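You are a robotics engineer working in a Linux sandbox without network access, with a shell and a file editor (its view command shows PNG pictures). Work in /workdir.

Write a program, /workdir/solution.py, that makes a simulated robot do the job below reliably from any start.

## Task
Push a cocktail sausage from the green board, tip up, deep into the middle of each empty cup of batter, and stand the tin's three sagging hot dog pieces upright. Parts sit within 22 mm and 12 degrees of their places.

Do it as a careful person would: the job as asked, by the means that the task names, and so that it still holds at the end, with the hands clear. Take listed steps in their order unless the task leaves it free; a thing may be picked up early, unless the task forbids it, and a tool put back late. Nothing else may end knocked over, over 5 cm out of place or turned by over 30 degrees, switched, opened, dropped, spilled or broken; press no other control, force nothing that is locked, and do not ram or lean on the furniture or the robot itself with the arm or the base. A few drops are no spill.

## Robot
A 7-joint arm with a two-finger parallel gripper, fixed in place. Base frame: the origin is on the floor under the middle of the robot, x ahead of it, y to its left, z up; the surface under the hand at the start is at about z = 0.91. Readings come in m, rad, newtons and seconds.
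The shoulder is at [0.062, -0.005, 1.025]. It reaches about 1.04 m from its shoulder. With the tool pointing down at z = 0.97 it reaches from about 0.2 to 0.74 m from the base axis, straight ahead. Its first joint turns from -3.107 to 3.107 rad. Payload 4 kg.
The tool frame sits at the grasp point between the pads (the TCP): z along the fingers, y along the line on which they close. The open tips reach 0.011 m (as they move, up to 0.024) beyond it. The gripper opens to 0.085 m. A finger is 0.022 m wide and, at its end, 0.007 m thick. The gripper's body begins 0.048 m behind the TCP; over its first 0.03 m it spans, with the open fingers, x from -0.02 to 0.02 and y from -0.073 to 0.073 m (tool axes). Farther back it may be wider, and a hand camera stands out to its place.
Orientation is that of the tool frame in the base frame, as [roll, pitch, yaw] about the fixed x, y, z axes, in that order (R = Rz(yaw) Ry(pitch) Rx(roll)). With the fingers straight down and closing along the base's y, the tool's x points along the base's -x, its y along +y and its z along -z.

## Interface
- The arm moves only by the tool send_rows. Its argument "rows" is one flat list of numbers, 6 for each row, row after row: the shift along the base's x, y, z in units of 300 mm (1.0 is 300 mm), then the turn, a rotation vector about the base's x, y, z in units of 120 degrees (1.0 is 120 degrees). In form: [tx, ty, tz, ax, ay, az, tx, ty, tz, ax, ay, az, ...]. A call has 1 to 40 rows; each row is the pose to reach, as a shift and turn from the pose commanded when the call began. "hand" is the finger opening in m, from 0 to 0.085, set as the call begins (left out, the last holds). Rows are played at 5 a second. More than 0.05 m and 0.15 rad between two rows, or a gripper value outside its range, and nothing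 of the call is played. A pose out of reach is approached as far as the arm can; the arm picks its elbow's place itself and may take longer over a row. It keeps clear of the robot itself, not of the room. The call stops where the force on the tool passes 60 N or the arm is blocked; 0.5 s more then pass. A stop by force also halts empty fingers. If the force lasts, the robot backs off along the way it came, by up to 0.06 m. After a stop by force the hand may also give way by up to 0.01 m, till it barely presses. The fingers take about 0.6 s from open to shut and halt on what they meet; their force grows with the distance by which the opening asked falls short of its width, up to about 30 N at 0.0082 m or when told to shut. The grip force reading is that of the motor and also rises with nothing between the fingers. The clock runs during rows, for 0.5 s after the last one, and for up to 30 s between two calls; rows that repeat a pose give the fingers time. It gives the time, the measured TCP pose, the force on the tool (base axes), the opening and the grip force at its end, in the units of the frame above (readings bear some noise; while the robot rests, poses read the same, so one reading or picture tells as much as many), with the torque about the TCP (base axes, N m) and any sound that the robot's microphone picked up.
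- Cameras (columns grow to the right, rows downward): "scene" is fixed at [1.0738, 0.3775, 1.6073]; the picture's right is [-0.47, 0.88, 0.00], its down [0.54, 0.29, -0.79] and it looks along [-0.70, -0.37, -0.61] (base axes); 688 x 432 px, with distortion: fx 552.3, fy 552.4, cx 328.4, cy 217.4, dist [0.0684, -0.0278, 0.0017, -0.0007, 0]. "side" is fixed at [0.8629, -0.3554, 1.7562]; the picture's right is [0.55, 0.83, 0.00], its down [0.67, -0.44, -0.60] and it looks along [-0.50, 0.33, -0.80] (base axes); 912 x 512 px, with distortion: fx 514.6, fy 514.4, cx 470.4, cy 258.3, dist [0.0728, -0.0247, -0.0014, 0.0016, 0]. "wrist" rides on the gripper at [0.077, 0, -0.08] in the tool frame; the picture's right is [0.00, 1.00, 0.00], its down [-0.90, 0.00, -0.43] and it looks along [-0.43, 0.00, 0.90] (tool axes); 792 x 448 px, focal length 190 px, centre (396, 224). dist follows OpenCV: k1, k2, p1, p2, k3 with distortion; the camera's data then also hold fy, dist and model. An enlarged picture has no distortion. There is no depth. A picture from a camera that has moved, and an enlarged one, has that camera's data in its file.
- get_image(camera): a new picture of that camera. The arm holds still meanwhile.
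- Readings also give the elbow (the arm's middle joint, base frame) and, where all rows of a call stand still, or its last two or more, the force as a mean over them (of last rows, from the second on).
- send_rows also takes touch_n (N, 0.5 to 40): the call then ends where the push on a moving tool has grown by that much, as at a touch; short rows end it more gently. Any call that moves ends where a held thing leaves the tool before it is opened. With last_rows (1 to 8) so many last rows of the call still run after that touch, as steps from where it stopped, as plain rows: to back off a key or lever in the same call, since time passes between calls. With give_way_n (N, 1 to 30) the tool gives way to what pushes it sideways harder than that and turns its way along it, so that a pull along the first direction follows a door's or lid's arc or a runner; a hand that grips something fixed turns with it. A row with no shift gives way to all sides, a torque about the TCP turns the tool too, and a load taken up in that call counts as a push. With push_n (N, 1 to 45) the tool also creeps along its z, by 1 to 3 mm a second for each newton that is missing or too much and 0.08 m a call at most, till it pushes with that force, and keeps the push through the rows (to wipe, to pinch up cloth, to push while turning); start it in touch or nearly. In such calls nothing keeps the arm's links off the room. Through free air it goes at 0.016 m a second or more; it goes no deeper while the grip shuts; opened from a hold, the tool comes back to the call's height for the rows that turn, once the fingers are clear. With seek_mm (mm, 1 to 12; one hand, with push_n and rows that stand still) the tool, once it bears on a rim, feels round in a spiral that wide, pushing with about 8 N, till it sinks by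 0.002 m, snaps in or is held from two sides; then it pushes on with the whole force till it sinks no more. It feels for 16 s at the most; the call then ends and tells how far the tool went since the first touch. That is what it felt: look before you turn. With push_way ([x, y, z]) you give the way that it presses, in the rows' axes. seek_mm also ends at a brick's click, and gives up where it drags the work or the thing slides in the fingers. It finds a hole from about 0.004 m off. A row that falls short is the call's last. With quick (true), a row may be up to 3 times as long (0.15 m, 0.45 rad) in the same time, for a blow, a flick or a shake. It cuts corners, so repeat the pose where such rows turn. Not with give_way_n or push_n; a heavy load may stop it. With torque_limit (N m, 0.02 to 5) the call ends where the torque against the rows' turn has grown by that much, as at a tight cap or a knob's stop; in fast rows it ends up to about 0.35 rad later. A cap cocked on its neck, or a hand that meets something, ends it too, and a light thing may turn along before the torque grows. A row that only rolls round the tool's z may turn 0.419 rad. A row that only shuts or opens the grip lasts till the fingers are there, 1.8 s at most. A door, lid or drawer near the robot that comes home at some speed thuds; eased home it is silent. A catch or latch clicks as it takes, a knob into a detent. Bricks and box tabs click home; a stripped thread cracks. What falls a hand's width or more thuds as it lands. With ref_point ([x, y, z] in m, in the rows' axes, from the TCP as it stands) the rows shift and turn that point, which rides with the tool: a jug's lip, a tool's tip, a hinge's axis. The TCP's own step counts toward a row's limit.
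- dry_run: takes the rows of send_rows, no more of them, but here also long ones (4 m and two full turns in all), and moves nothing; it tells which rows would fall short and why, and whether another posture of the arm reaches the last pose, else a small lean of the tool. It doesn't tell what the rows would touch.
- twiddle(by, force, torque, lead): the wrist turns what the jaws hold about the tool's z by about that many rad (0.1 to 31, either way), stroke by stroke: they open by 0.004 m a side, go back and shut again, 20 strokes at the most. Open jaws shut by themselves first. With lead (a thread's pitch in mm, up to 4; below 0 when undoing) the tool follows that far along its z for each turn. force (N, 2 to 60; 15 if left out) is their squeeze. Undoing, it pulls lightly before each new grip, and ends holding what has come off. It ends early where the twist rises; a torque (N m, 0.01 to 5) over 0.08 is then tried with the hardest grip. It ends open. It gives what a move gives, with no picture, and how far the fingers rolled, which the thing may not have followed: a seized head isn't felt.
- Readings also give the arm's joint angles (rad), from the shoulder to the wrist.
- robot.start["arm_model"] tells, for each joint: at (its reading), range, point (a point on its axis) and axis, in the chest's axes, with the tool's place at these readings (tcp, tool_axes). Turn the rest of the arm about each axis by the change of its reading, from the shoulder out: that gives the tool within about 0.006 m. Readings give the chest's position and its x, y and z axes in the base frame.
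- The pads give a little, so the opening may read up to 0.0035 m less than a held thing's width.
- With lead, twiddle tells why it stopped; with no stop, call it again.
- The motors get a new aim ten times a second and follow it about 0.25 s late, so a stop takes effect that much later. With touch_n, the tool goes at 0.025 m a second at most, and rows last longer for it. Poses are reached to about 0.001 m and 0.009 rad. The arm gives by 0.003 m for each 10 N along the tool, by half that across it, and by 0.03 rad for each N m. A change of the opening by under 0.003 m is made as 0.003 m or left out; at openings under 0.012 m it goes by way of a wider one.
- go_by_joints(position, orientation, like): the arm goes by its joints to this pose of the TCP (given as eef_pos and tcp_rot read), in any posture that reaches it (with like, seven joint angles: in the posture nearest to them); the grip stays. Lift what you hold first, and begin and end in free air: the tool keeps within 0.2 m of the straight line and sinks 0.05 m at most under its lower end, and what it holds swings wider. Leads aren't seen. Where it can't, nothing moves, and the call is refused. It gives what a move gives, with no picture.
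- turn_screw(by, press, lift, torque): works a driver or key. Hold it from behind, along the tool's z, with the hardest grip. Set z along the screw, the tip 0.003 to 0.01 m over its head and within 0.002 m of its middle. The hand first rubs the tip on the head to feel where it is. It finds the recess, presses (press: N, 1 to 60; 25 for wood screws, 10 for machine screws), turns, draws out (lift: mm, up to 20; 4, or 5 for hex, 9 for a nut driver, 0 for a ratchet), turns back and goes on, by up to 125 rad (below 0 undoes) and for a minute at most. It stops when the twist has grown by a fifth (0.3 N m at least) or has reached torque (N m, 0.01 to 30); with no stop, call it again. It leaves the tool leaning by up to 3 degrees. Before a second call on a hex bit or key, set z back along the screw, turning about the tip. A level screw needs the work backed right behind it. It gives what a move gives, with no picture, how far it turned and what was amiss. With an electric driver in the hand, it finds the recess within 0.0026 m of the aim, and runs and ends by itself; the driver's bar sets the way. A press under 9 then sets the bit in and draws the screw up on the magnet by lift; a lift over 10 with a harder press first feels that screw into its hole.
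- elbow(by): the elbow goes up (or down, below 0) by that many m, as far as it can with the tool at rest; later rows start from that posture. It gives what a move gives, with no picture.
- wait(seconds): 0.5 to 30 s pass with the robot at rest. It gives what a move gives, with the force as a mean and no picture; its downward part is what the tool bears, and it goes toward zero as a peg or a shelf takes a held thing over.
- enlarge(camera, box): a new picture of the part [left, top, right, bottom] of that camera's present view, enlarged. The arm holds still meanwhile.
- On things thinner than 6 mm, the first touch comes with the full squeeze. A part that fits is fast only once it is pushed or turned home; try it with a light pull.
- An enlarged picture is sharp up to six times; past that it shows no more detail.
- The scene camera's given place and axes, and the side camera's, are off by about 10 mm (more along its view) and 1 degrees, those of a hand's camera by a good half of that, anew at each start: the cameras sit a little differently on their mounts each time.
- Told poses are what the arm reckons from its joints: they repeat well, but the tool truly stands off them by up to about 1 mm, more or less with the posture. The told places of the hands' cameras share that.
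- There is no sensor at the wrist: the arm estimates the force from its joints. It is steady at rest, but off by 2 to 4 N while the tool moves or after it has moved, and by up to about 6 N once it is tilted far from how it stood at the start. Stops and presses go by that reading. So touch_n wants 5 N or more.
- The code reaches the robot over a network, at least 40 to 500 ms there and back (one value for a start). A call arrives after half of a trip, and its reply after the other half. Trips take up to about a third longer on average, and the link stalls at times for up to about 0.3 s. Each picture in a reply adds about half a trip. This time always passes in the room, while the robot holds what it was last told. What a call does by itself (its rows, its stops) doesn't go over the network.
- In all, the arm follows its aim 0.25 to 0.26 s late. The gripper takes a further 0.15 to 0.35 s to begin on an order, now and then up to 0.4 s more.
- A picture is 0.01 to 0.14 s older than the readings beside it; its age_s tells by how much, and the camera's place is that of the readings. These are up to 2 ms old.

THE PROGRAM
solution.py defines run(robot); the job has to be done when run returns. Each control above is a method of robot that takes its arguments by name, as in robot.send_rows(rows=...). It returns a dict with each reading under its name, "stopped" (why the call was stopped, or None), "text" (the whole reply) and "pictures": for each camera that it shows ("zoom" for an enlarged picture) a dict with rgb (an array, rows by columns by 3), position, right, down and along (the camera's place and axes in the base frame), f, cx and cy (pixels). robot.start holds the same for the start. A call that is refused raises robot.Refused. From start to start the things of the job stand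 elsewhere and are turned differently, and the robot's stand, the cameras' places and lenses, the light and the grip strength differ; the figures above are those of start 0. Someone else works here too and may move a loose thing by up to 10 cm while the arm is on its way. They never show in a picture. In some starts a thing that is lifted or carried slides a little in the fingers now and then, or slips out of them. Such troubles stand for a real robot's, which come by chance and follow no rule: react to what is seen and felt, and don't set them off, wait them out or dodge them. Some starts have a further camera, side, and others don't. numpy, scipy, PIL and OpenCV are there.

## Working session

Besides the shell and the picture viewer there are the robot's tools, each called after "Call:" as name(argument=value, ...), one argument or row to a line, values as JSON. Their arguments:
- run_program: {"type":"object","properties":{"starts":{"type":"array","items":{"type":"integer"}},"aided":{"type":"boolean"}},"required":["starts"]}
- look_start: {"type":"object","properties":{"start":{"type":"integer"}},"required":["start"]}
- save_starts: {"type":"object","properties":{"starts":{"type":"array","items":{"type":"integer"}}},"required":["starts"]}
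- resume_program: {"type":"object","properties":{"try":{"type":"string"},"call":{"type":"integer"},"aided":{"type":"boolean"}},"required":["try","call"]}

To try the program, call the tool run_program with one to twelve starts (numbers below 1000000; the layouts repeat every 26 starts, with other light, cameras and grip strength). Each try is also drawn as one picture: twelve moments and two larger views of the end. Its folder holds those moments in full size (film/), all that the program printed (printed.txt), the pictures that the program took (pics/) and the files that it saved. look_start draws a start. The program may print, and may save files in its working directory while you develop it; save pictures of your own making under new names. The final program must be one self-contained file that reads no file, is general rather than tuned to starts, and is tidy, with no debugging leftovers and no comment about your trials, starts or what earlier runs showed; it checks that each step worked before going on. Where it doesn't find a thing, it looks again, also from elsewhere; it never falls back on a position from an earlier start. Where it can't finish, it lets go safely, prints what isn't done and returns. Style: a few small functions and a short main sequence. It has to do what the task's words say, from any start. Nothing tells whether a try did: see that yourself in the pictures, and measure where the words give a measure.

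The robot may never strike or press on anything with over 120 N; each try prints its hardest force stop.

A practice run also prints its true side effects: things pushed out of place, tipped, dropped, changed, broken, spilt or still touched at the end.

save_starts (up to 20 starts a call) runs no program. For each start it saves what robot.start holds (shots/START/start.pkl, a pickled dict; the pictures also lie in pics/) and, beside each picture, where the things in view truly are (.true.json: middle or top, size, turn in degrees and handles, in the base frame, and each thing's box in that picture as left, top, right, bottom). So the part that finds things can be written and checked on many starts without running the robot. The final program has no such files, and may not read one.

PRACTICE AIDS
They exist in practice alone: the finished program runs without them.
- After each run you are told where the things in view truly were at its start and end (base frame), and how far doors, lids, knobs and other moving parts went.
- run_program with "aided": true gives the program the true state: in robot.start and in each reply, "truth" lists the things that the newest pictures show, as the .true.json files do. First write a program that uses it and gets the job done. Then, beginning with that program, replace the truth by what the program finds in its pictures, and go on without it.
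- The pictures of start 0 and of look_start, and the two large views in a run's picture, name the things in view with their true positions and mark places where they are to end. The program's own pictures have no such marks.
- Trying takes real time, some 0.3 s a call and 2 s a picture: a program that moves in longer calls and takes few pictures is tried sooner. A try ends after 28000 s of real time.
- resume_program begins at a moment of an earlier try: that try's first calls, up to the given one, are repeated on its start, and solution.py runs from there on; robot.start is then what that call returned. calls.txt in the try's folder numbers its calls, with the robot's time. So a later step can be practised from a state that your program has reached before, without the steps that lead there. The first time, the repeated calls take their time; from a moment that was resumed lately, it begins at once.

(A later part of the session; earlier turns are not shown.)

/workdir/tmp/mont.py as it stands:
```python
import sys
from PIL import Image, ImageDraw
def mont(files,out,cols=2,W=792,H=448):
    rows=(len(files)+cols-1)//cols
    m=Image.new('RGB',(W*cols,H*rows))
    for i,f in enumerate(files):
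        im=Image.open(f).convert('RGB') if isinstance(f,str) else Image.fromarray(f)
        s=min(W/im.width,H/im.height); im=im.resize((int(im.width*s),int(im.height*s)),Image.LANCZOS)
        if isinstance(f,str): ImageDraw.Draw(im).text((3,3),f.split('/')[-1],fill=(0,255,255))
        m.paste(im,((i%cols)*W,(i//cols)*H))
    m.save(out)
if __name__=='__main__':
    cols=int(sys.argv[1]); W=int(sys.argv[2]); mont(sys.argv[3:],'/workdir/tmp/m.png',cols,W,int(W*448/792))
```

```bash
cd /workdir
cat > tmp/base.py <<'E'
import numpy as np, cv2, pickle
from scipy.spatial.transform import Rotation as Rot
UP=np.array([0,0,1.]); SHOULDER=np.array([0.062,-0.005,1.025]); CAM=np.array([0.077,0,-0.08])
def unit(v): return np.asarray(v,float)/np.linalg.norm(v)
def turn(v): return Rot.from_rotvec(v).as_matrix()
def heading(a): return np.array([np.cos(a),np.sin(a),0.])
def wrap(a): return (a+np.pi)%(2*np.pi)-np.pi
def bearing(p): return np.arctan2(p[1]-SHOULDER[1],p[0]-SHOULDER[0])
def swing(a,b):
    n=np.cross(a,b); s=np.linalg.norm(n)
    return n*np.arctan2(s,a@b)/max(s,1e-12)
def tool(yaw,lean=(0,0,0)): return turn(lean)@turn(UP*yaw)@np.diag([1.,-1,-1])
def split(R):
    lean=swing(-UP,R[:,2]); x=turn(-lean)@R[:,0]
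    return np.arctan2(x[1],x[0]),lean
def outward(p,a): return np.cross(heading(bearing(p)),UP)*a
def pose(r): return np.array(r['eef_pos']), Rot.from_euler('xyz',r['tcp_rot']).as_matrix()
class A:
    def __init__(s,robot):
        s.robot=robot; s.r=robot.start; s.log=[]; s.p,s.R=pose(s.r); s.verbose=True
    def play(s,poses,free=True,**kw):
        for i in range(0,len(poses),20):
            part=poses[i:i+20]
            rows=[np.r_[(p-s.p)/0.3,Rot.from_matrix(R@s.R.T).as_rotvec()/np.radians(120)] for p,R in part]
            s.r=s.robot.send_rows(rows=np.concatenate(rows).tolist(),**kw)
            p,R=pose(s.r); s.p,s.R=part[-1]
            if s.verbose: print('t %.1f'%s.r['time'],p,'err',np.round((p-s.p)*1000,1),'%.1f'%np.degrees(Rot.from_matrix(R@s.R.T).magnitude()),'F',s.r['contact_force'],'w',s.r['gripper_width'],s.r['grasp_force'],'q',np.round(s.r['joint angles'],1),s.r['stopped'] or '')
            if s.r['stopped']: s.p,s.R=p,R; return False
            if free: s.p=s.p+0.3*(p-s.p)
        return True
    def move(s,p,R=None,step=0.045,astep=0.13,hold=0,pivot=np.zeros(3),**kw):
        R=s.R if R is None else R; p=np.array(p,float)
        y0,l0=split(s.R); y1,l1=split(R)
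        ref=bearing(s.p)+s.r['joint angles'][6]; y0=ref+wrap(y0-ref); y1=bearing(p)+wrap(y1-bearing(p))
        n=int(max(1,np.ceil(np.linalg.norm(p-s.p)/step),np.ceil((abs(y1-y0)+np.linalg.norm(l1-l0))/astep)))
        a,b=s.p+s.R@pivot,p+R@pivot; poses=[]
        for t in np.arange(1,n+1)/n:
            Rt=tool(y0+t*(y1-y0),l0+t*(l1-l0)); poses.append((a+t*(b-a)-Rt@pivot,Rt))
        return s.play(poses+poses[-1:]*hold,**kw)
    def keep(s,r,tag):
        c=dict(list(r['pictures'].values())[0]); c['tag']=tag; c['truth']=r.get('truth'); c['tcp']=pose(s.r); s.log.append(c); return c
    def pic(s,cam='wrist',tag=''): return s.keep(s.robot.get_image(camera=cam),tag)
    def zoom(s,box,cam='wrist',tag=''): return s.keep(s.robot.enlarge(camera=cam,box=[int(b) for b in box]),tag)
    def wcam(s):
        p,R=pose(s.r); return dict(position=p+R@CAM,right=R[:,1],down=R@[-0.9023,0,-0.431],along=R@[-0.431,0,0.9023],f=190,cx=396,cy=224)
    def closeup(s,P,size,tag=''):
        c=s.wcam(); q=proj(c,P+size*np.r_[np.eye(3),-np.eye(3)]); lo=np.maximum(q.min(0),0); hi=np.minimum(q.max(0),[792,448])
        return s.zoom([*lo,*hi],tag=tag)
    def side(s,P,cam='scene',h=40):
        u,v=proj(s.robot.start['pictures'][cam],P); return s.zoom([u-h*1.55,v-h,u+h*1.55,v+h],cam)
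def proj(c,P):
    d=np.array(P)-c['position']; z=d@c['along']
    return np.array([c['cx']+c['f']*(d@c['right'])/z, c['cy']+c['f']*(d@c['down'])/z]).T
def reach(p,R): return np.linalg.norm(p-0.31*R[:,2]-SHOULDER)
def campose(eye,rel=0.,lean=0.):
    for a in np.arange(lean,1.0,0.05):
        R=tool(bearing(eye)+rel,outward(eye,a)); p=eye-R@CAM
        if reach(p,R)<0.70: break
    return p,R
def tin_truth(robot):
    t=[t for t in robot.start['truth'] if t['name']=='hot dog piece' and t['tilt']==45][0]
    a=np.radians(t['yaw']-174); R=turn(UP*a)
    return np.r_[t['centre'][:2],0.941]+R@[0.046,0.027,0],R
E
cat tmp/base.py > solution.py; cat >> solution.py <<'E'
def run(robot):
    a=A(robot); T,RT=tin_truth(robot)
    a.move(np.r_[a.p[:2],1.2])
    for az in (-0.25,0.45,1.15):
        eye=np.r_[SHOULDER[:2],1.30]+0.55*heading(az)
        a.move(*campose(eye,0,0.35)); a.pic(tag='survey')
    for rel,lean,off,h in ((0,0.35,0,0.26),(0,0.,0.03,0.2),(1.4,0.0,-0.05,0.22),(-1.4,0.0,-0.05,0.22),(0,0.7,-0.12,0.2)):
        a.move(*campose(T+UP*h+off*heading(bearing(T)),rel,lean)); a.pic(tag='tinwide'); a.closeup(T,0.17,tag='tin')
    P=T+RT@[-0.075,0.05,0.005]; o=heading(bearing(P)); s=np.cross(UP,o)
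    for off,lean in ((0.10*o,0),(0.03*o+0.13*s,0.2),(-0.07*o+0.10*s,0.5),(-0.07*o-0.10*s,0.5),(0.03*o-0.13*s,0.2),(0*o,0.2)):
        p,R=campose(P+UP*0.19+off,0,lean); R=tool(bearing(P),outward(P,lean)); p=P+UP*0.19+off-R@CAM
        a.move(p,R); a.closeup(P,0.085,tag='pieces')
    a.move(np.r_[a.p[:2],1.15])
    S=[t for t in robot.start['truth'] if t['name']=='cocktail sausage']
    S.sort(key=lambda t:(-t['tilt'],-np.hypot(*t['centre'][:2])))
    for t in S[:2]+S[-1:]:
        P=np.array(t['centre']); o=heading(bearing(P)); s=np.cross(UP,o)
        for off in (0.08*s,-0.08*s):
            a.move(*campose(P+UP*0.2+off,0,0.2)); a.closeup(P,0.06,tag='sausage')
    pickle.dump(a.log,open('log.pkl','wb'))
E
```

```text
(no output)
```

Call:
run_program(
  starts=[0],
  aided=true,
)

```text
start 0: the program ran to its end; ended at 65 s after 49 calls; force stops 0; side effects: none; picture: runs/006_start0/film.png
truly, at the start (base frame, m): cocktail sausage middle [0.337, -0.26, 0.933], turned 117.0 degrees; cocktail sausage middle [0.592, -0.119, 0.942], turned 134.0 degrees; cocktail sausage middle [0.519, -0.164, 0.942], turned -10.0 degrees; cocktail sausage middle [0.709, -0.19, 0.933], turned 136.0 degrees; cocktail sausage middle [0.6, -0.163, 0.942], turned 108.0 degrees; cocktail sausage middle [0.688, 0.108, 0.933], turned -56.0 degrees; cocktail sausage middle [0.66, -0.075, 0.933], turned -116.0 degrees; cocktail sausage middle [0.334, -0.057, 0.933], turned 31.0 degrees; cocktail sausage middle [0.647, 0.069, 0.933], turned 88.0 degrees; hot dog piece middle [0.365, 0.376, 0.94], turned -152.0 degrees; hot dog piece middle [0.441, 0.377, 0.944], turned 142.0 degrees; hot dog piece middle [0.454, 0.273, 0.942], turned 174.0 degrees; hot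 dog piece middle [0.422, 0.064, 0.92], turned -164.0 degrees; hot dog piece middle [0.464, 0.309, 0.943], turned 8.0 degrees; hot dog piece middle [0.445, 0.055, 0.921], turned 16.0 degrees; hot dog piece middle [0.458, 0.053, 0.921], turned 17.0 degrees
truly, at the end (base frame, m): cocktail sausage middle [0.337, -0.26, 0.933], turned 117.0 degrees; cocktail sausage middle [0.592, -0.119, 0.942], turned 134.0 degrees; cocktail sausage middle [0.519, -0.164, 0.942], turned -10.0 degrees; cocktail sausage middle [0.709, -0.19, 0.933], turned 136.0 degrees; cocktail sausage middle [0.6, -0.163, 0.942], turned 108.0 degrees; cocktail sausage middle [0.688, 0.108, 0.933], turned -56.0 degrees; cocktail sausage middle [0.66, -0.075, 0.933], turned -116.0 degrees; cocktail sausage middle [0.334, -0.057, 0.933], turned 31.0 degrees; cocktail sausage middle [0.647, 0.069, 0.933], turned 88.0 degrees; hot dog piece middle [0.365, 0.376, 0.94], turned -152.0 degrees; hot dog piece middle [0.441, 0.377, 0.944], turned 142.0 degrees; hot dog piece middle [0.454, 0.273, 0.942], turned 174.0 degrees; hot dog piece middle [0.44, 0.006, 0.919], turned 16.0 degrees; hot dog piece middle [0.462, -0.004, 0.921], turned -164.0 degrees; hot dog piece middle [0.422, 0.064, 0.92], turned -164.0 degrees; hot dog piece middle [0.476, -0.005, 0.921], turned -164.0 degrees
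truly, parts that move: dial turns from 0 (shut) to 355 (open) degrees: 0 at the start, 0 to 0 on the way, 0 at the end
-0.5, 0.7] w 0.0852 0.0 q [ 1.   0.2 -0.2  1.2  0.1  1.4 -0. ] 
t 17.7 [0.4629 0.2761 1.0996] err [-0.3  1.8  0.2] 0.2 F [-0.7, 0.0, 0.2] w 0.0852 0.1 q [ 0.6  0.2 -0.   1.6 -0.   1.1  0. ] 
t 20.2 [0.4616 0.2728 1.0598] err [ 0.2 -0.3 -1.2] 0.3 F [-0.3, 0.6, 0.6] w 0.0852 0.1 q [ 0.6  0.4 -0.   1.3  0.   1.4  0. ] 
t 23.5 [0.4919 0.2019 1.0814] err [0.3 0.2 0.4] 0.2 F [-0.5, -0.2, -1.1] w 0.0852 0.0 q [ 0.3  0.4 -0.3  1.2  0.1  1.5  1.5] 
t 28.6 [0.4126 0.3156 1.0813] err [-0.2  0.7  0.3] 0.4 F [-0.3, -0.8, -0.8] w 0.0852 0.0 q [ 0.8  0.4  0.2  1.3 -0.1  1.5 -1.2] 
t 29.7 [0.4042 0.3266 1.0801] err [-0.7  0.4 -0.9] 0.2 F [-0.7, 0.7, 0.4] w 0.0852 0.0 q [ 0.9  0.4  0.2  1.3 -0.1  1.5 -1.5] 
t 34.3 [0.3954 0.2277 1.0303] err [-0.1  0.5  0.1] 0.1 F [-1.6, 0.5, -0.2] w 0.0852 0.1 q [ 0.8 -0.1  0.2  2.3  0.1  0.3 -0.1] 
t 36.9 [0.4411 0.3661 1.0558] err [-0.3  0.  -0.2] 0.3 F [-1.4, -0.1, -0.4] w 0.0852 0.1 q [ 0.9  0.5  0.2  1.1 -0.1  1.5  0.1] 
t 38.6 [0.3124 0.422  1.0421] err [-0.6 -0.3 -0.2] 0.1 F [-0.7, -0.7, -0.5] w 0.0852 0.1 q [ 1.2  0.3  0.1  1.5  0.   1.1 -0.3] 
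t 40.1 [0.284  0.3514 1.0284] err [-0.1 -0.7 -0.5] 0.2 F [-0.4, 0.5, 0.8] w 0.0852 0.0 q [ 1.2 -0.   0.1  2.1  0.3  0.6 -0.5] 
t 42.3 [0.4244 0.2086 1.0295] err [ 0.4 -0.5  0.6] 0.1 F [-1.3, -1.2, -0.9] w 0.0852 0.0 q [ 0.9 -0.   0.6  2.1 -0.3  0.6  0.6] 
t 43.8 [0.4952 0.2361 1.0425] err [ 0.4 -0.3  0.2] 0.1 F [-0.2, -0.7, 0.1] w 0.0852 0.1 q [ 0.9  0.4  0.7  1.5 -0.3  1.2  0.6] 
t 46.1 [0.3834 0.3081 1.042 ] err [ 1.  -0.2 -0.3] 0.1 F [-0.4, -0.7, 0.0] w 0.0852 0.1 q [ 1.3  0.2  0.6  1.7 -0.2  1.1  0.2] 
t 47.5 [0.3824 0.3078 1.1502] err [-0.3 -0.5  0.2] 0.2 F [-0.2, -0.2, -0.8] w 0.0852 0.0 q [ 1.3  0.2  0.7  1.4 -0.1  1.4  0.1] 
t 50.6 [ 0.6734 -0.1038  1.038 ] err [ 1.2 -0.2 -1.3] 0.4 F [-0.9, 0.0, 0.8] w 0.0852 0.1 q [ 0.2  0.7  0.9  1.  -0.6  1.4  0.4] 
t 53.0 [ 0.6324 -0.2427  1.0405] err [0.3 1.2 1.2] 0.2 F [-0.2, -0.6, 0.0] w 0.0852 0.1 q [ 0.   0.7  0.9  1.  -0.6  1.4  0.4] 
t 56.7 [0.6165 0.1689 1.0392] err [-0.4 -0.  -0.1] 0.2 F [-0.3, -0.9, -0.1] w 0.0852 0.0 q [ 0.7  0.6  0.8  1.2 -0.5  1.3  0.3] 
t 59.2 [0.6421 0.0267 1.0398] err [-0.6  0.6  0.5] 0.1 F [-0.5, 0.0, -0.1] w 0.0852 0.0 q [ 0.5  0.6  0.9  1.2 -0.5  1.3  0.4] 
t 61.7 [0.2887 0.0156 1.0385] err [-1.  -0.5 -0.8] 0.6 F [-0.8, -1.5, 0.3] w 0.0852 0.1 q [ 0.9 -0.4  0.5  2.2  0.3  1.2 -0.4] 
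t 64.6 [ 0.2664 -0.1085  1.0392] err [ 0.5  0.1 -0.1] 0.2 F [0.2, -0.3, 1.2] w 0.0852 0.1 q [ 0.6 -0.5  0.6  2.2  0.4  1.2 -0.6]
```

```bash
cd /workdir; d=$(ls -d runs/*|tail -1); cat $d/printed.txt | cut -c1-170; python3 - <<E
import pickle,sys
sys.path.insert(0,'tmp')
from mont import mont
L=pickle.load(open('$d/log.pkl','rb'))
mont([c['rgb'] for c in L if c['tag']!='tinwide'],'tmp/m.png',4,500,283)
E
```

```text
t 1.0 [0.3328 0.1741 1.2005] err [-0.2 -0.3  0.5] 0.1 F [0.0, -0.6, -0.5] w 0.0852 0.0 q [ 0.4  0.  -0.2  1.3  0.   1.8  2.6] 
t 5.7 [ 0.4843 -0.0355  1.1985] err [ 0.7  0.  -0.5] 0.2 F [0.4, 0.3, 0.2] w 0.0852 0.1 q [0.1 0.1 0.2 1.3 0.  1.5 0.9] 
t 8.2 [ 0.5516 -0.1306  1.198 ] err [ 0.2 -0.6 -0.4] 0.2 F [-0.5, 0.2, -1.2] w 0.0852 0.1 q [-0.   0.2  0.4  1.2 -0.1  1.4  0.1] 
t 11.4 [0.5172 0.214  1.1983] err [ 0.4 -0.7 -0.1] 0.1 F [-0.4, -1.0, -0.7] w 0.0852 0.0 q [ 0.4  0.2  0.   1.2 -0.   1.4  0. ] 
t 14.7 [0.2689 0.4563 1.199 ] err [0.6 0.3 0.6] 0.2 F [-1.4, -0.5, 0.7] w 0.0852 0.0 q [ 1.   0.2 -0.2  1.2  0.1  1.4 -0. ] 
t 17.7 [0.4629 0.2761 1.0996] err [-0.3  1.8  0.2] 0.2 F [-0.7, 0.0, 0.2] w 0.0852 0.1 q [ 0.6  0.2 -0.   1.6 -0.   1.1  0. ] 
t 20.2 [0.4616 0.2728 1.0598] err [ 0.2 -0.3 -1.2] 0.3 F [-0.3, 0.6, 0.6] w 0.0852 0.1 q [ 0.6  0.4 -0.   1.3  0.   1.4  0. ] 
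t 23.5 [0.4919 0.2019 1.0814] err [0.3 0.2 0.4] 0.2 F [-0.5, -0.2, -1.1] w 0.0852 0.0 q [ 0.3  0.4 -0.3  1.2  0.1  1.5  1.5] 
t 28.6 [0.4126 0.3156 1.0813] err [-0.2  0.7  0.3] 0.4 F [-0.3, -0.8, -0.8] w 0.0852 0.0 q [ 0.8  0.4  0.2  1.3 -0.1  1.5 -1.2] 
t 29.7 [0.4042 0.3266 1.0801] err [-0.7  0.4 -0.9] 0.2 F [-0.7, 0.7, 0.4] w 0.0852 0.0 q [ 0.9  0.4  0.2  1.3 -0.1  1.5 -1.5] 
t 34.3 [0.3954 0.2277 1.0303] err [-0.1  0.5  0.1] 0.1 F [-1.6, 0.5, -0.2] w 0.0852 0.1 q [ 0.8 -0.1  0.2  2.3  0.1  0.3 -0.1] 
t 36.9 [0.4411 0.3661 1.0558] err [-0.3  0.  -0.2] 0.3 F [-1.4, -0.1, -0.4] w 0.0852 0.1 q [ 0.9  0.5  0.2  1.1 -0.1  1.5  0.1] 
t 38.6 [0.3124 0.422  1.0421] err [-0.6 -0.3 -0.2] 0.1 F [-0.7, -0.7, -0.5] w 0.0852 0.1 q [ 1.2  0.3  0.1  1.5  0.   1.1 -0.3] 
t 40.1 [0.284  0.3514 1.0284] err [-0.1 -0.7 -0.5] 0.2 F [-0.4, 0.5, 0.8] w 0.0852 0.0 q [ 1.2 -0.   0.1  2.1  0.3  0.6 -0.5] 
t 42.3 [0.4244 0.2086 1.0295] err [ 0.4 -0.5  0.6] 0.1 F [-1.3, -1.2, -0.9] w 0.0852 0.0 q [ 0.9 -0.   0.6  2.1 -0.3  0.6  0.6] 
t 43.8 [0.4952 0.2361 1.0425] err [ 0.4 -0.3  0.2] 0.1 F [-0.2, -0.7, 0.1] w 0.0852 0.1 q [ 0.9  0.4  0.7  1.5 -0.3  1.2  0.6] 
t 46.1 [0.3834 0.3081 1.042 ] err [ 1.  -0.2 -0.3] 0.1 F [-0.4, -0.7, 0.0] w 0.0852 0.1 q [ 1.3  0.2  0.6  1.7 -0.2  1.1  0.2] 
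t 47.5 [0.3824 0.3078 1.1502] err [-0.3 -0.5  0.2] 0.2 F [-0.2, -0.2, -0.8] w 0.0852 0.0 q [ 1.3  0.2  0.7  1.4 -0.1  1.4  0.1] 
t 50.6 [ 0.6734 -0.1038  1.038 ] err [ 1.2 -0.2 -1.3] 0.4 F [-0.9, 0.0, 0.8] w 0.0852 0.1 q [ 0.2  0.7  0.9  1.  -0.6  1.4  0.4] 
t 53.0 [ 0.6324 -0.2427  1.0405] err [0.3 1.2 1.2] 0.2 F [-0.2, -0.6, 0.0] w 0.0852 0.1 q [ 0.   0.7  0.9  1.  -0.6  1.4  0.4] 
t 56.7 [0.6165 0.1689 1.0392] err [-0.4 -0.  -0.1] 0.2 F [-0.3, -0.9, -0.1] w 0.0852 0.0 q [ 0.7  0.6  0.8  1.2 -0.5  1.3  0.3] 
t 59.2 [0.6421 0.0267 1.0398] err [-0.6  0.6  0.5] 0.1 F [-0.5, 0.0, -0.1] w 0.0852 0.0 q [ 0.5  0.6  0.9  1.2 -0.5  1.3  0.4] 
t 61.7 [0.2887 0.0156 1.0385] err [-1.  -0.5 -0.8] 0.6 F [-0.8, -1.5, 0.3] w 0.0852 0.1 q [ 0.9 -0.4  0.5  2.2  0.3  1.2 -0.4] 
t 64.6 [ 0.2664 -0.1085  1.0392] err [ 0.5  0.1 -0.1] 0.2 F [0.2, -0.3, 1.2] w 0.0852 0.1 q [ 0.6 -0.5  0.6  2.2  0.4  1.2 -0.6] 
```

View /workdir/tmp/m.png

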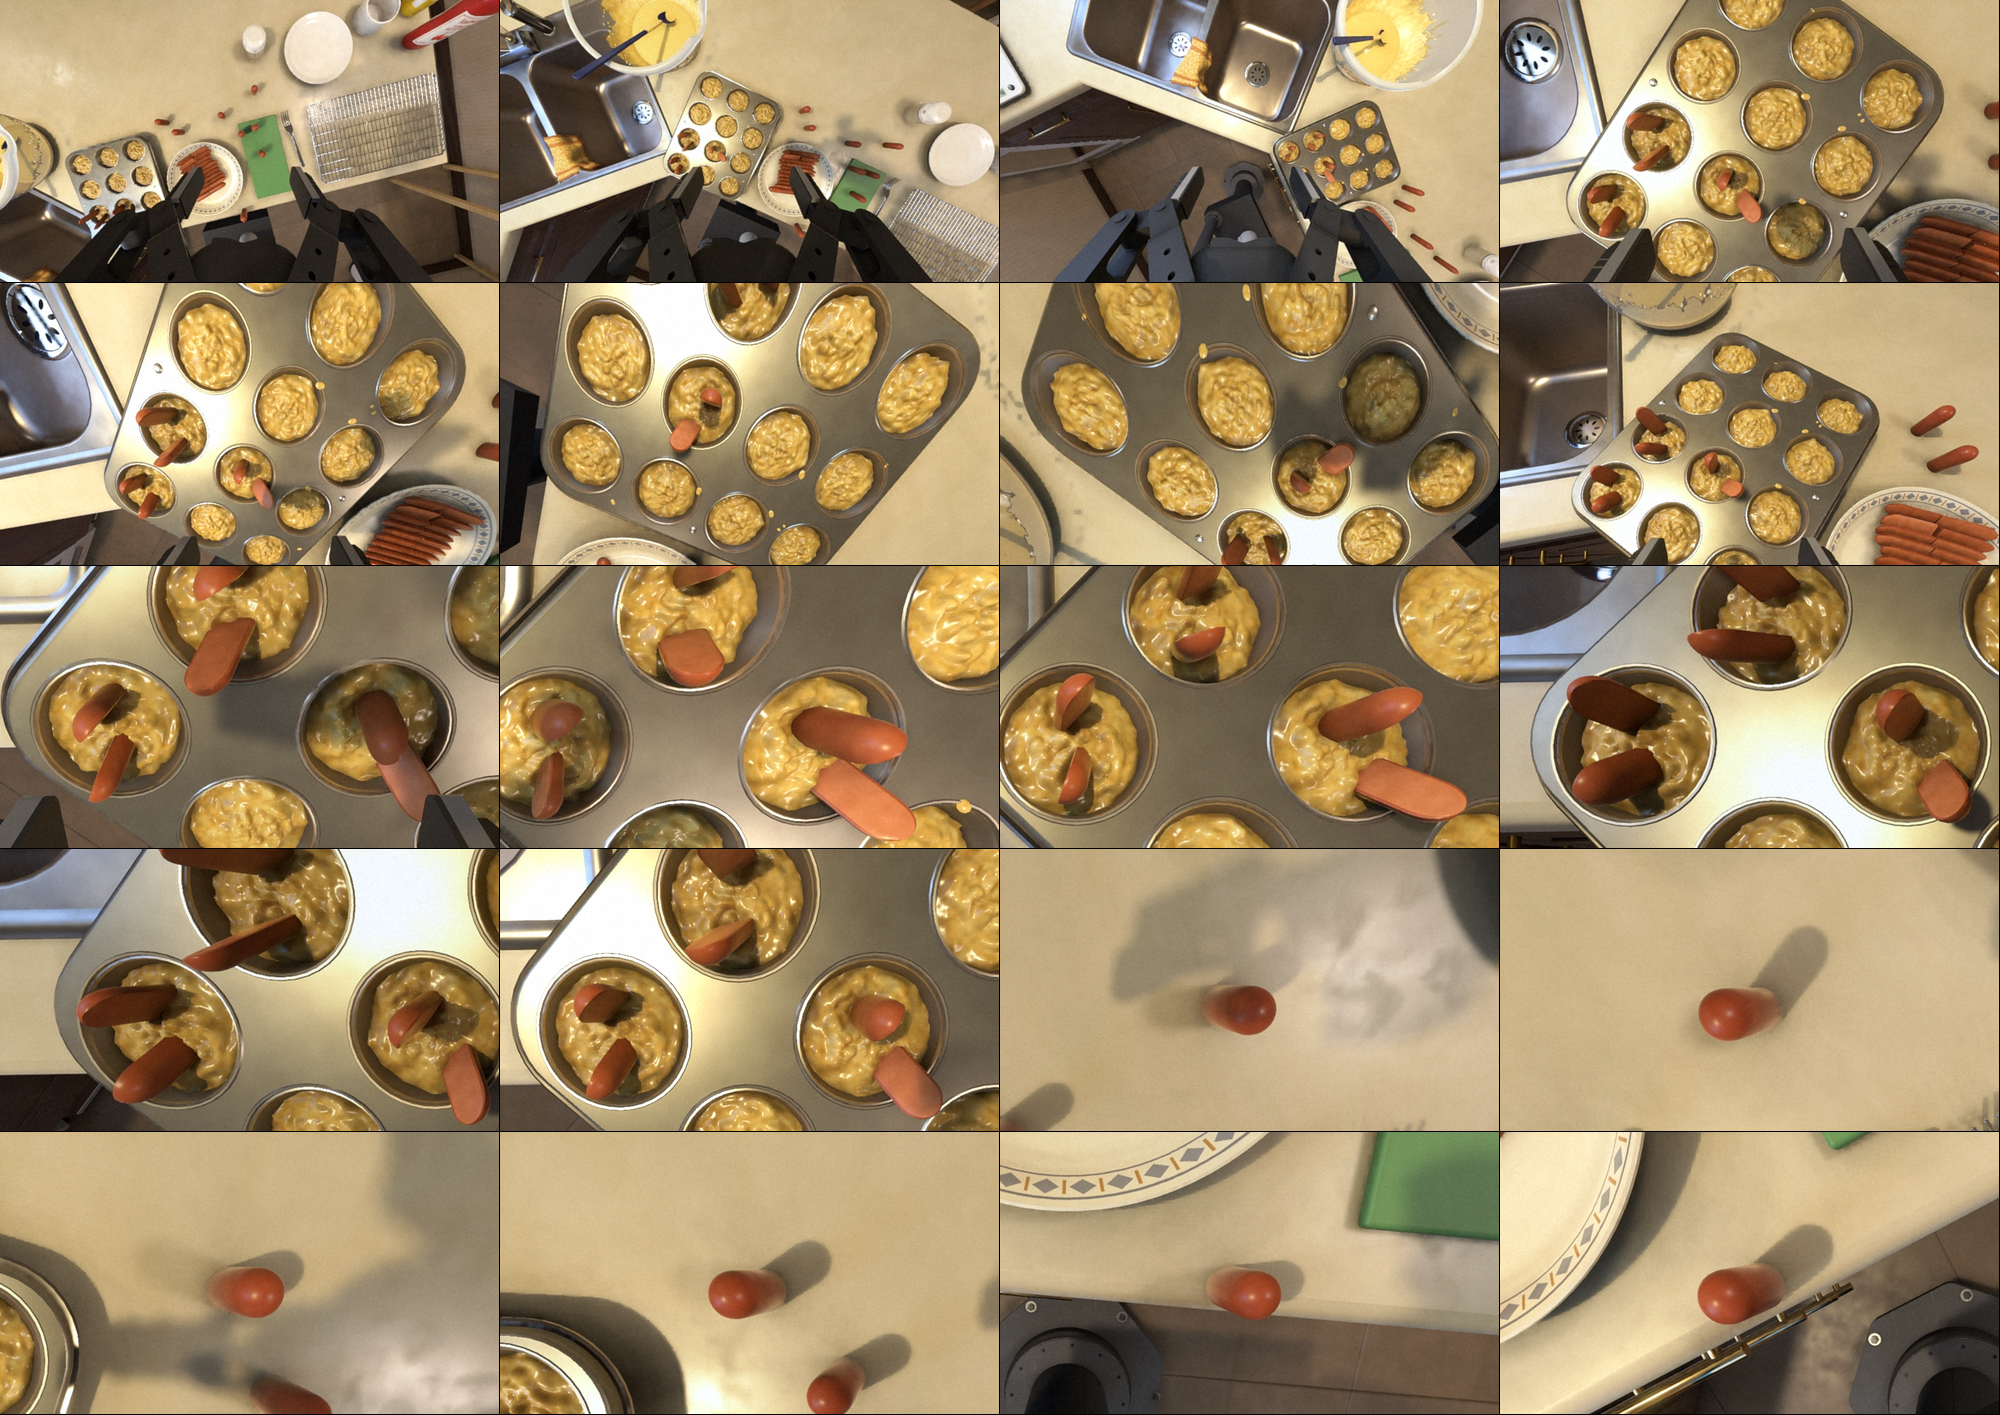

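```bash
cd /workdir; python3 - <<E
import pickle,sys,cv2,numpy as np
sys.path.insert(0,'tmp')
from base import *
L=pickle.load(open('runs/006_start0/log.pkl','rb'))
S=[c for c in L if c['tag']=='survey']
import json
d=pickle.load(open('shots/0/start.pkl','rb'))['pictures']
def rect(c,z,x0=0.2,x1=1.1,y0=-0.7,y1=0.9,s=0.002):
    X,Y=np.meshgrid(np.arange(x0,x1,s),np.arange(y0,y1,s),indexing='ij')
    P=np.stack([X,Y,X*0+z],-1).reshape(-1,3); q=proj(c,P).reshape(*X.shape,2).astype(np.float32)
    q[((P-c['position'])@c['along']).reshape(X.shape)<0]=-1
    return cv2.remap(c['rgb'],q[...,0],q[...,1],cv2.INTER_LINEAR)
rows=[]
for z in (0.97,1.0,1.03,1.08):
    a=rect(S[1],z,0.3,0.9,0.3,0.9,0.0015).astype(float); b=rect(S[2],z,0.3,0.9,0.3,0.9,0.0015)
    rows.append(((a+b)/2).astype(np.uint8))
top=np.hstack(rows); rows=[]
for z in (0.925,0.94,0.96,0.98):
    a=rect(S[1],z,0.35,0.95,-0.5,0.1,0.0015).astype(float); b=rect(S[0],z,0.35,0.95,-0.5,0.1,0.0015)
    rows.append(((a+b)/2).astype(np.uint8))
bot=np.hstack(rows)
cv2.imwrite('tmp/m.png',np.vstack([top[:,:1600],bot[:,:1600]])[...,::-1])
E
```

```text
(no output)
```

View /workdir/tmp/m.png

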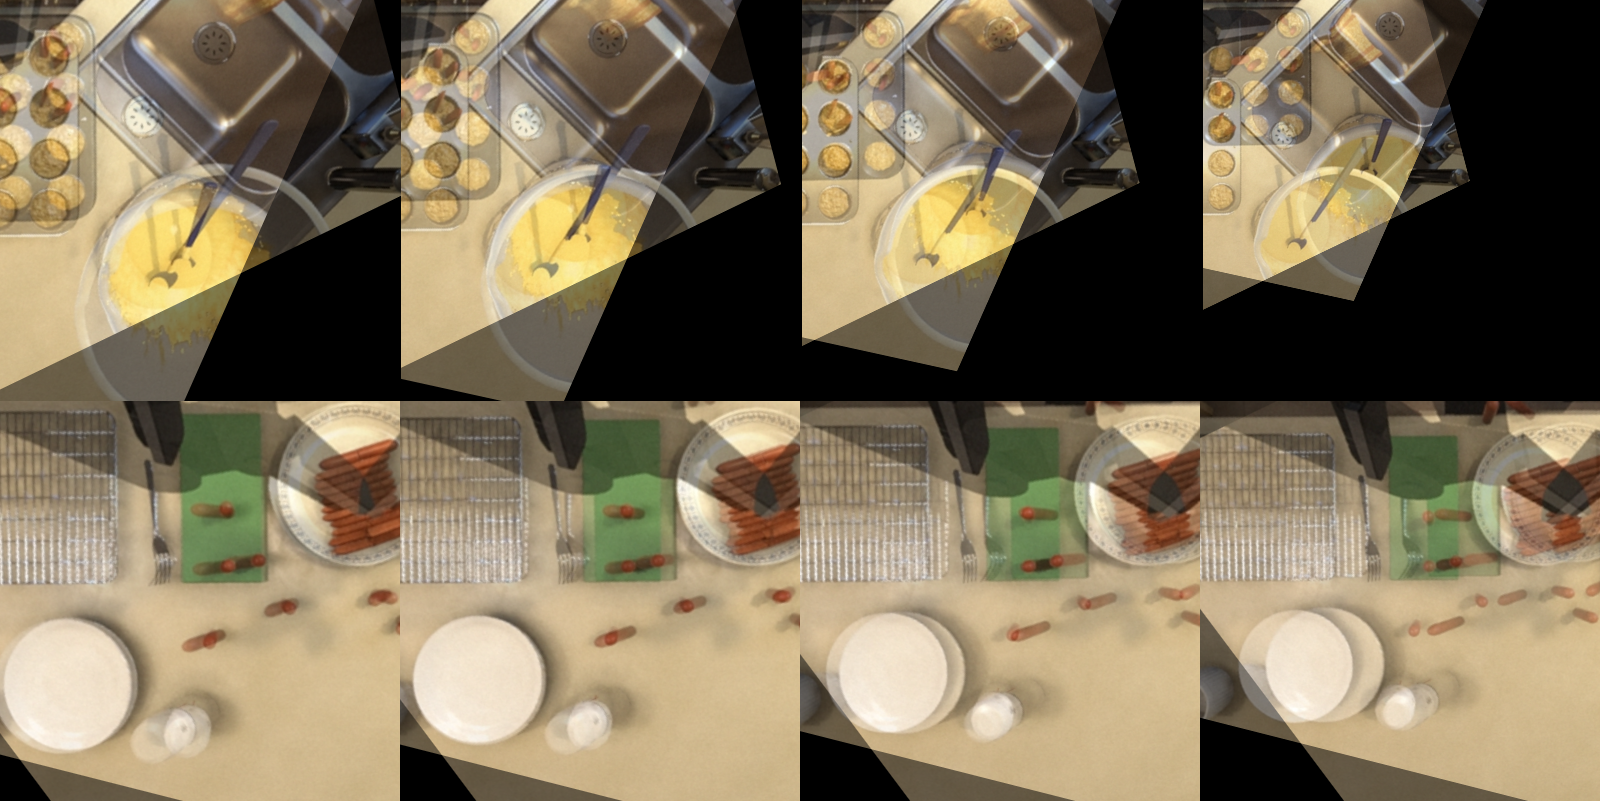

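```bash
cd /workdir
cat >> tmp/base.py <<'E'
CAMAX=np.array([[0,1,0],[-0.9023,0,-0.431],[-0.431,0,0.9023]])
def viewpoint(P,az,size,rel=0.,spread=0.2,z=1.2):
    o=heading(bearing(P)); best=None
    for pull in np.arange(0,0.45,0.02):
        eye=np.r_[P[:2],z]+spread*heading(bearing(P)+az)-pull*o
        for lean in np.arange(0,1.0,0.05):
            R=tool(bearing(P)+rel,outward(P,lean)); p=eye-R@CAM
            d=(P+size*np.r_[np.eye(3),-np.eye(3)]-eye)@R@CAMAX.T; x,y=d[:,0]/d[:,2],d[:,1]/d[:,2]
            if 0.3<reach(p,R)<0.70 and np.hypot(*(p-SHOULDER)[:2])>0.2 and (y>-0.9).all() and (y<0.11+0.9*np.maximum(0,abs(x)-0.47)).all(): return p,R
E
cat tmp/base.py > solution.py; cat >> solution.py <<'E'
def run(robot):
    a=A(robot); T,RT=tin_truth(robot); a.verbose=False
    a.move(np.r_[a.p[:2],1.2])
    for az,r,lean in ((1.2,0.42,0),(0.4,0.42,0),(-0.4,0.42,0),(-0.3,0.62,0.35),(0.45,0.62,0.35),(1.2,0.62,0.35)):
        a.move(*campose(np.r_[SHOULDER[:2],1.28]+r*heading(az),0,lean)); a.pic(tag='survey')
    for az,rel,sp in ((np.pi,0,0.2),(0,0,0.0),(1.57,1.5,0.03),(-1.57,-1.5,0.03)):
        a.move(*viewpoint(T,az,0.1,rel,sp)); a.pic(tag='tinwide'); a.closeup(T,0.2,tag='tin')
    for k,off in enumerate(([-0.123,0.086,0],[-0.041,0.086,0],[-0.041,0,0])):
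        P=T+RT@off+[0,0,0.005]
        for az in (0,1.3,2.5,-2.5,-1.3):
            a.move(*viewpoint(P,az,0.05)); a.closeup(P,0.06,tag='piece%d'%k)
    S=[t for t in robot.start['truth'] if t['name']=='cocktail sausage']
    S.sort(key=lambda t:(-t['tilt'],-np.hypot(*t['centre'][:2])))
    for k,t in enumerate([S[0],S[4],S[-1]]):
        P=np.array(t['centre'])
        for az in (2.1,-2.1,0):
            a.move(*viewpoint(P,az,0.04)); a.closeup(P,0.06,tag='sausage%d'%k)
    print(a.r['joint angles'])
    pickle.dump(a.log,open('log.pkl','wb'))
E
```

```text
(no output)
```

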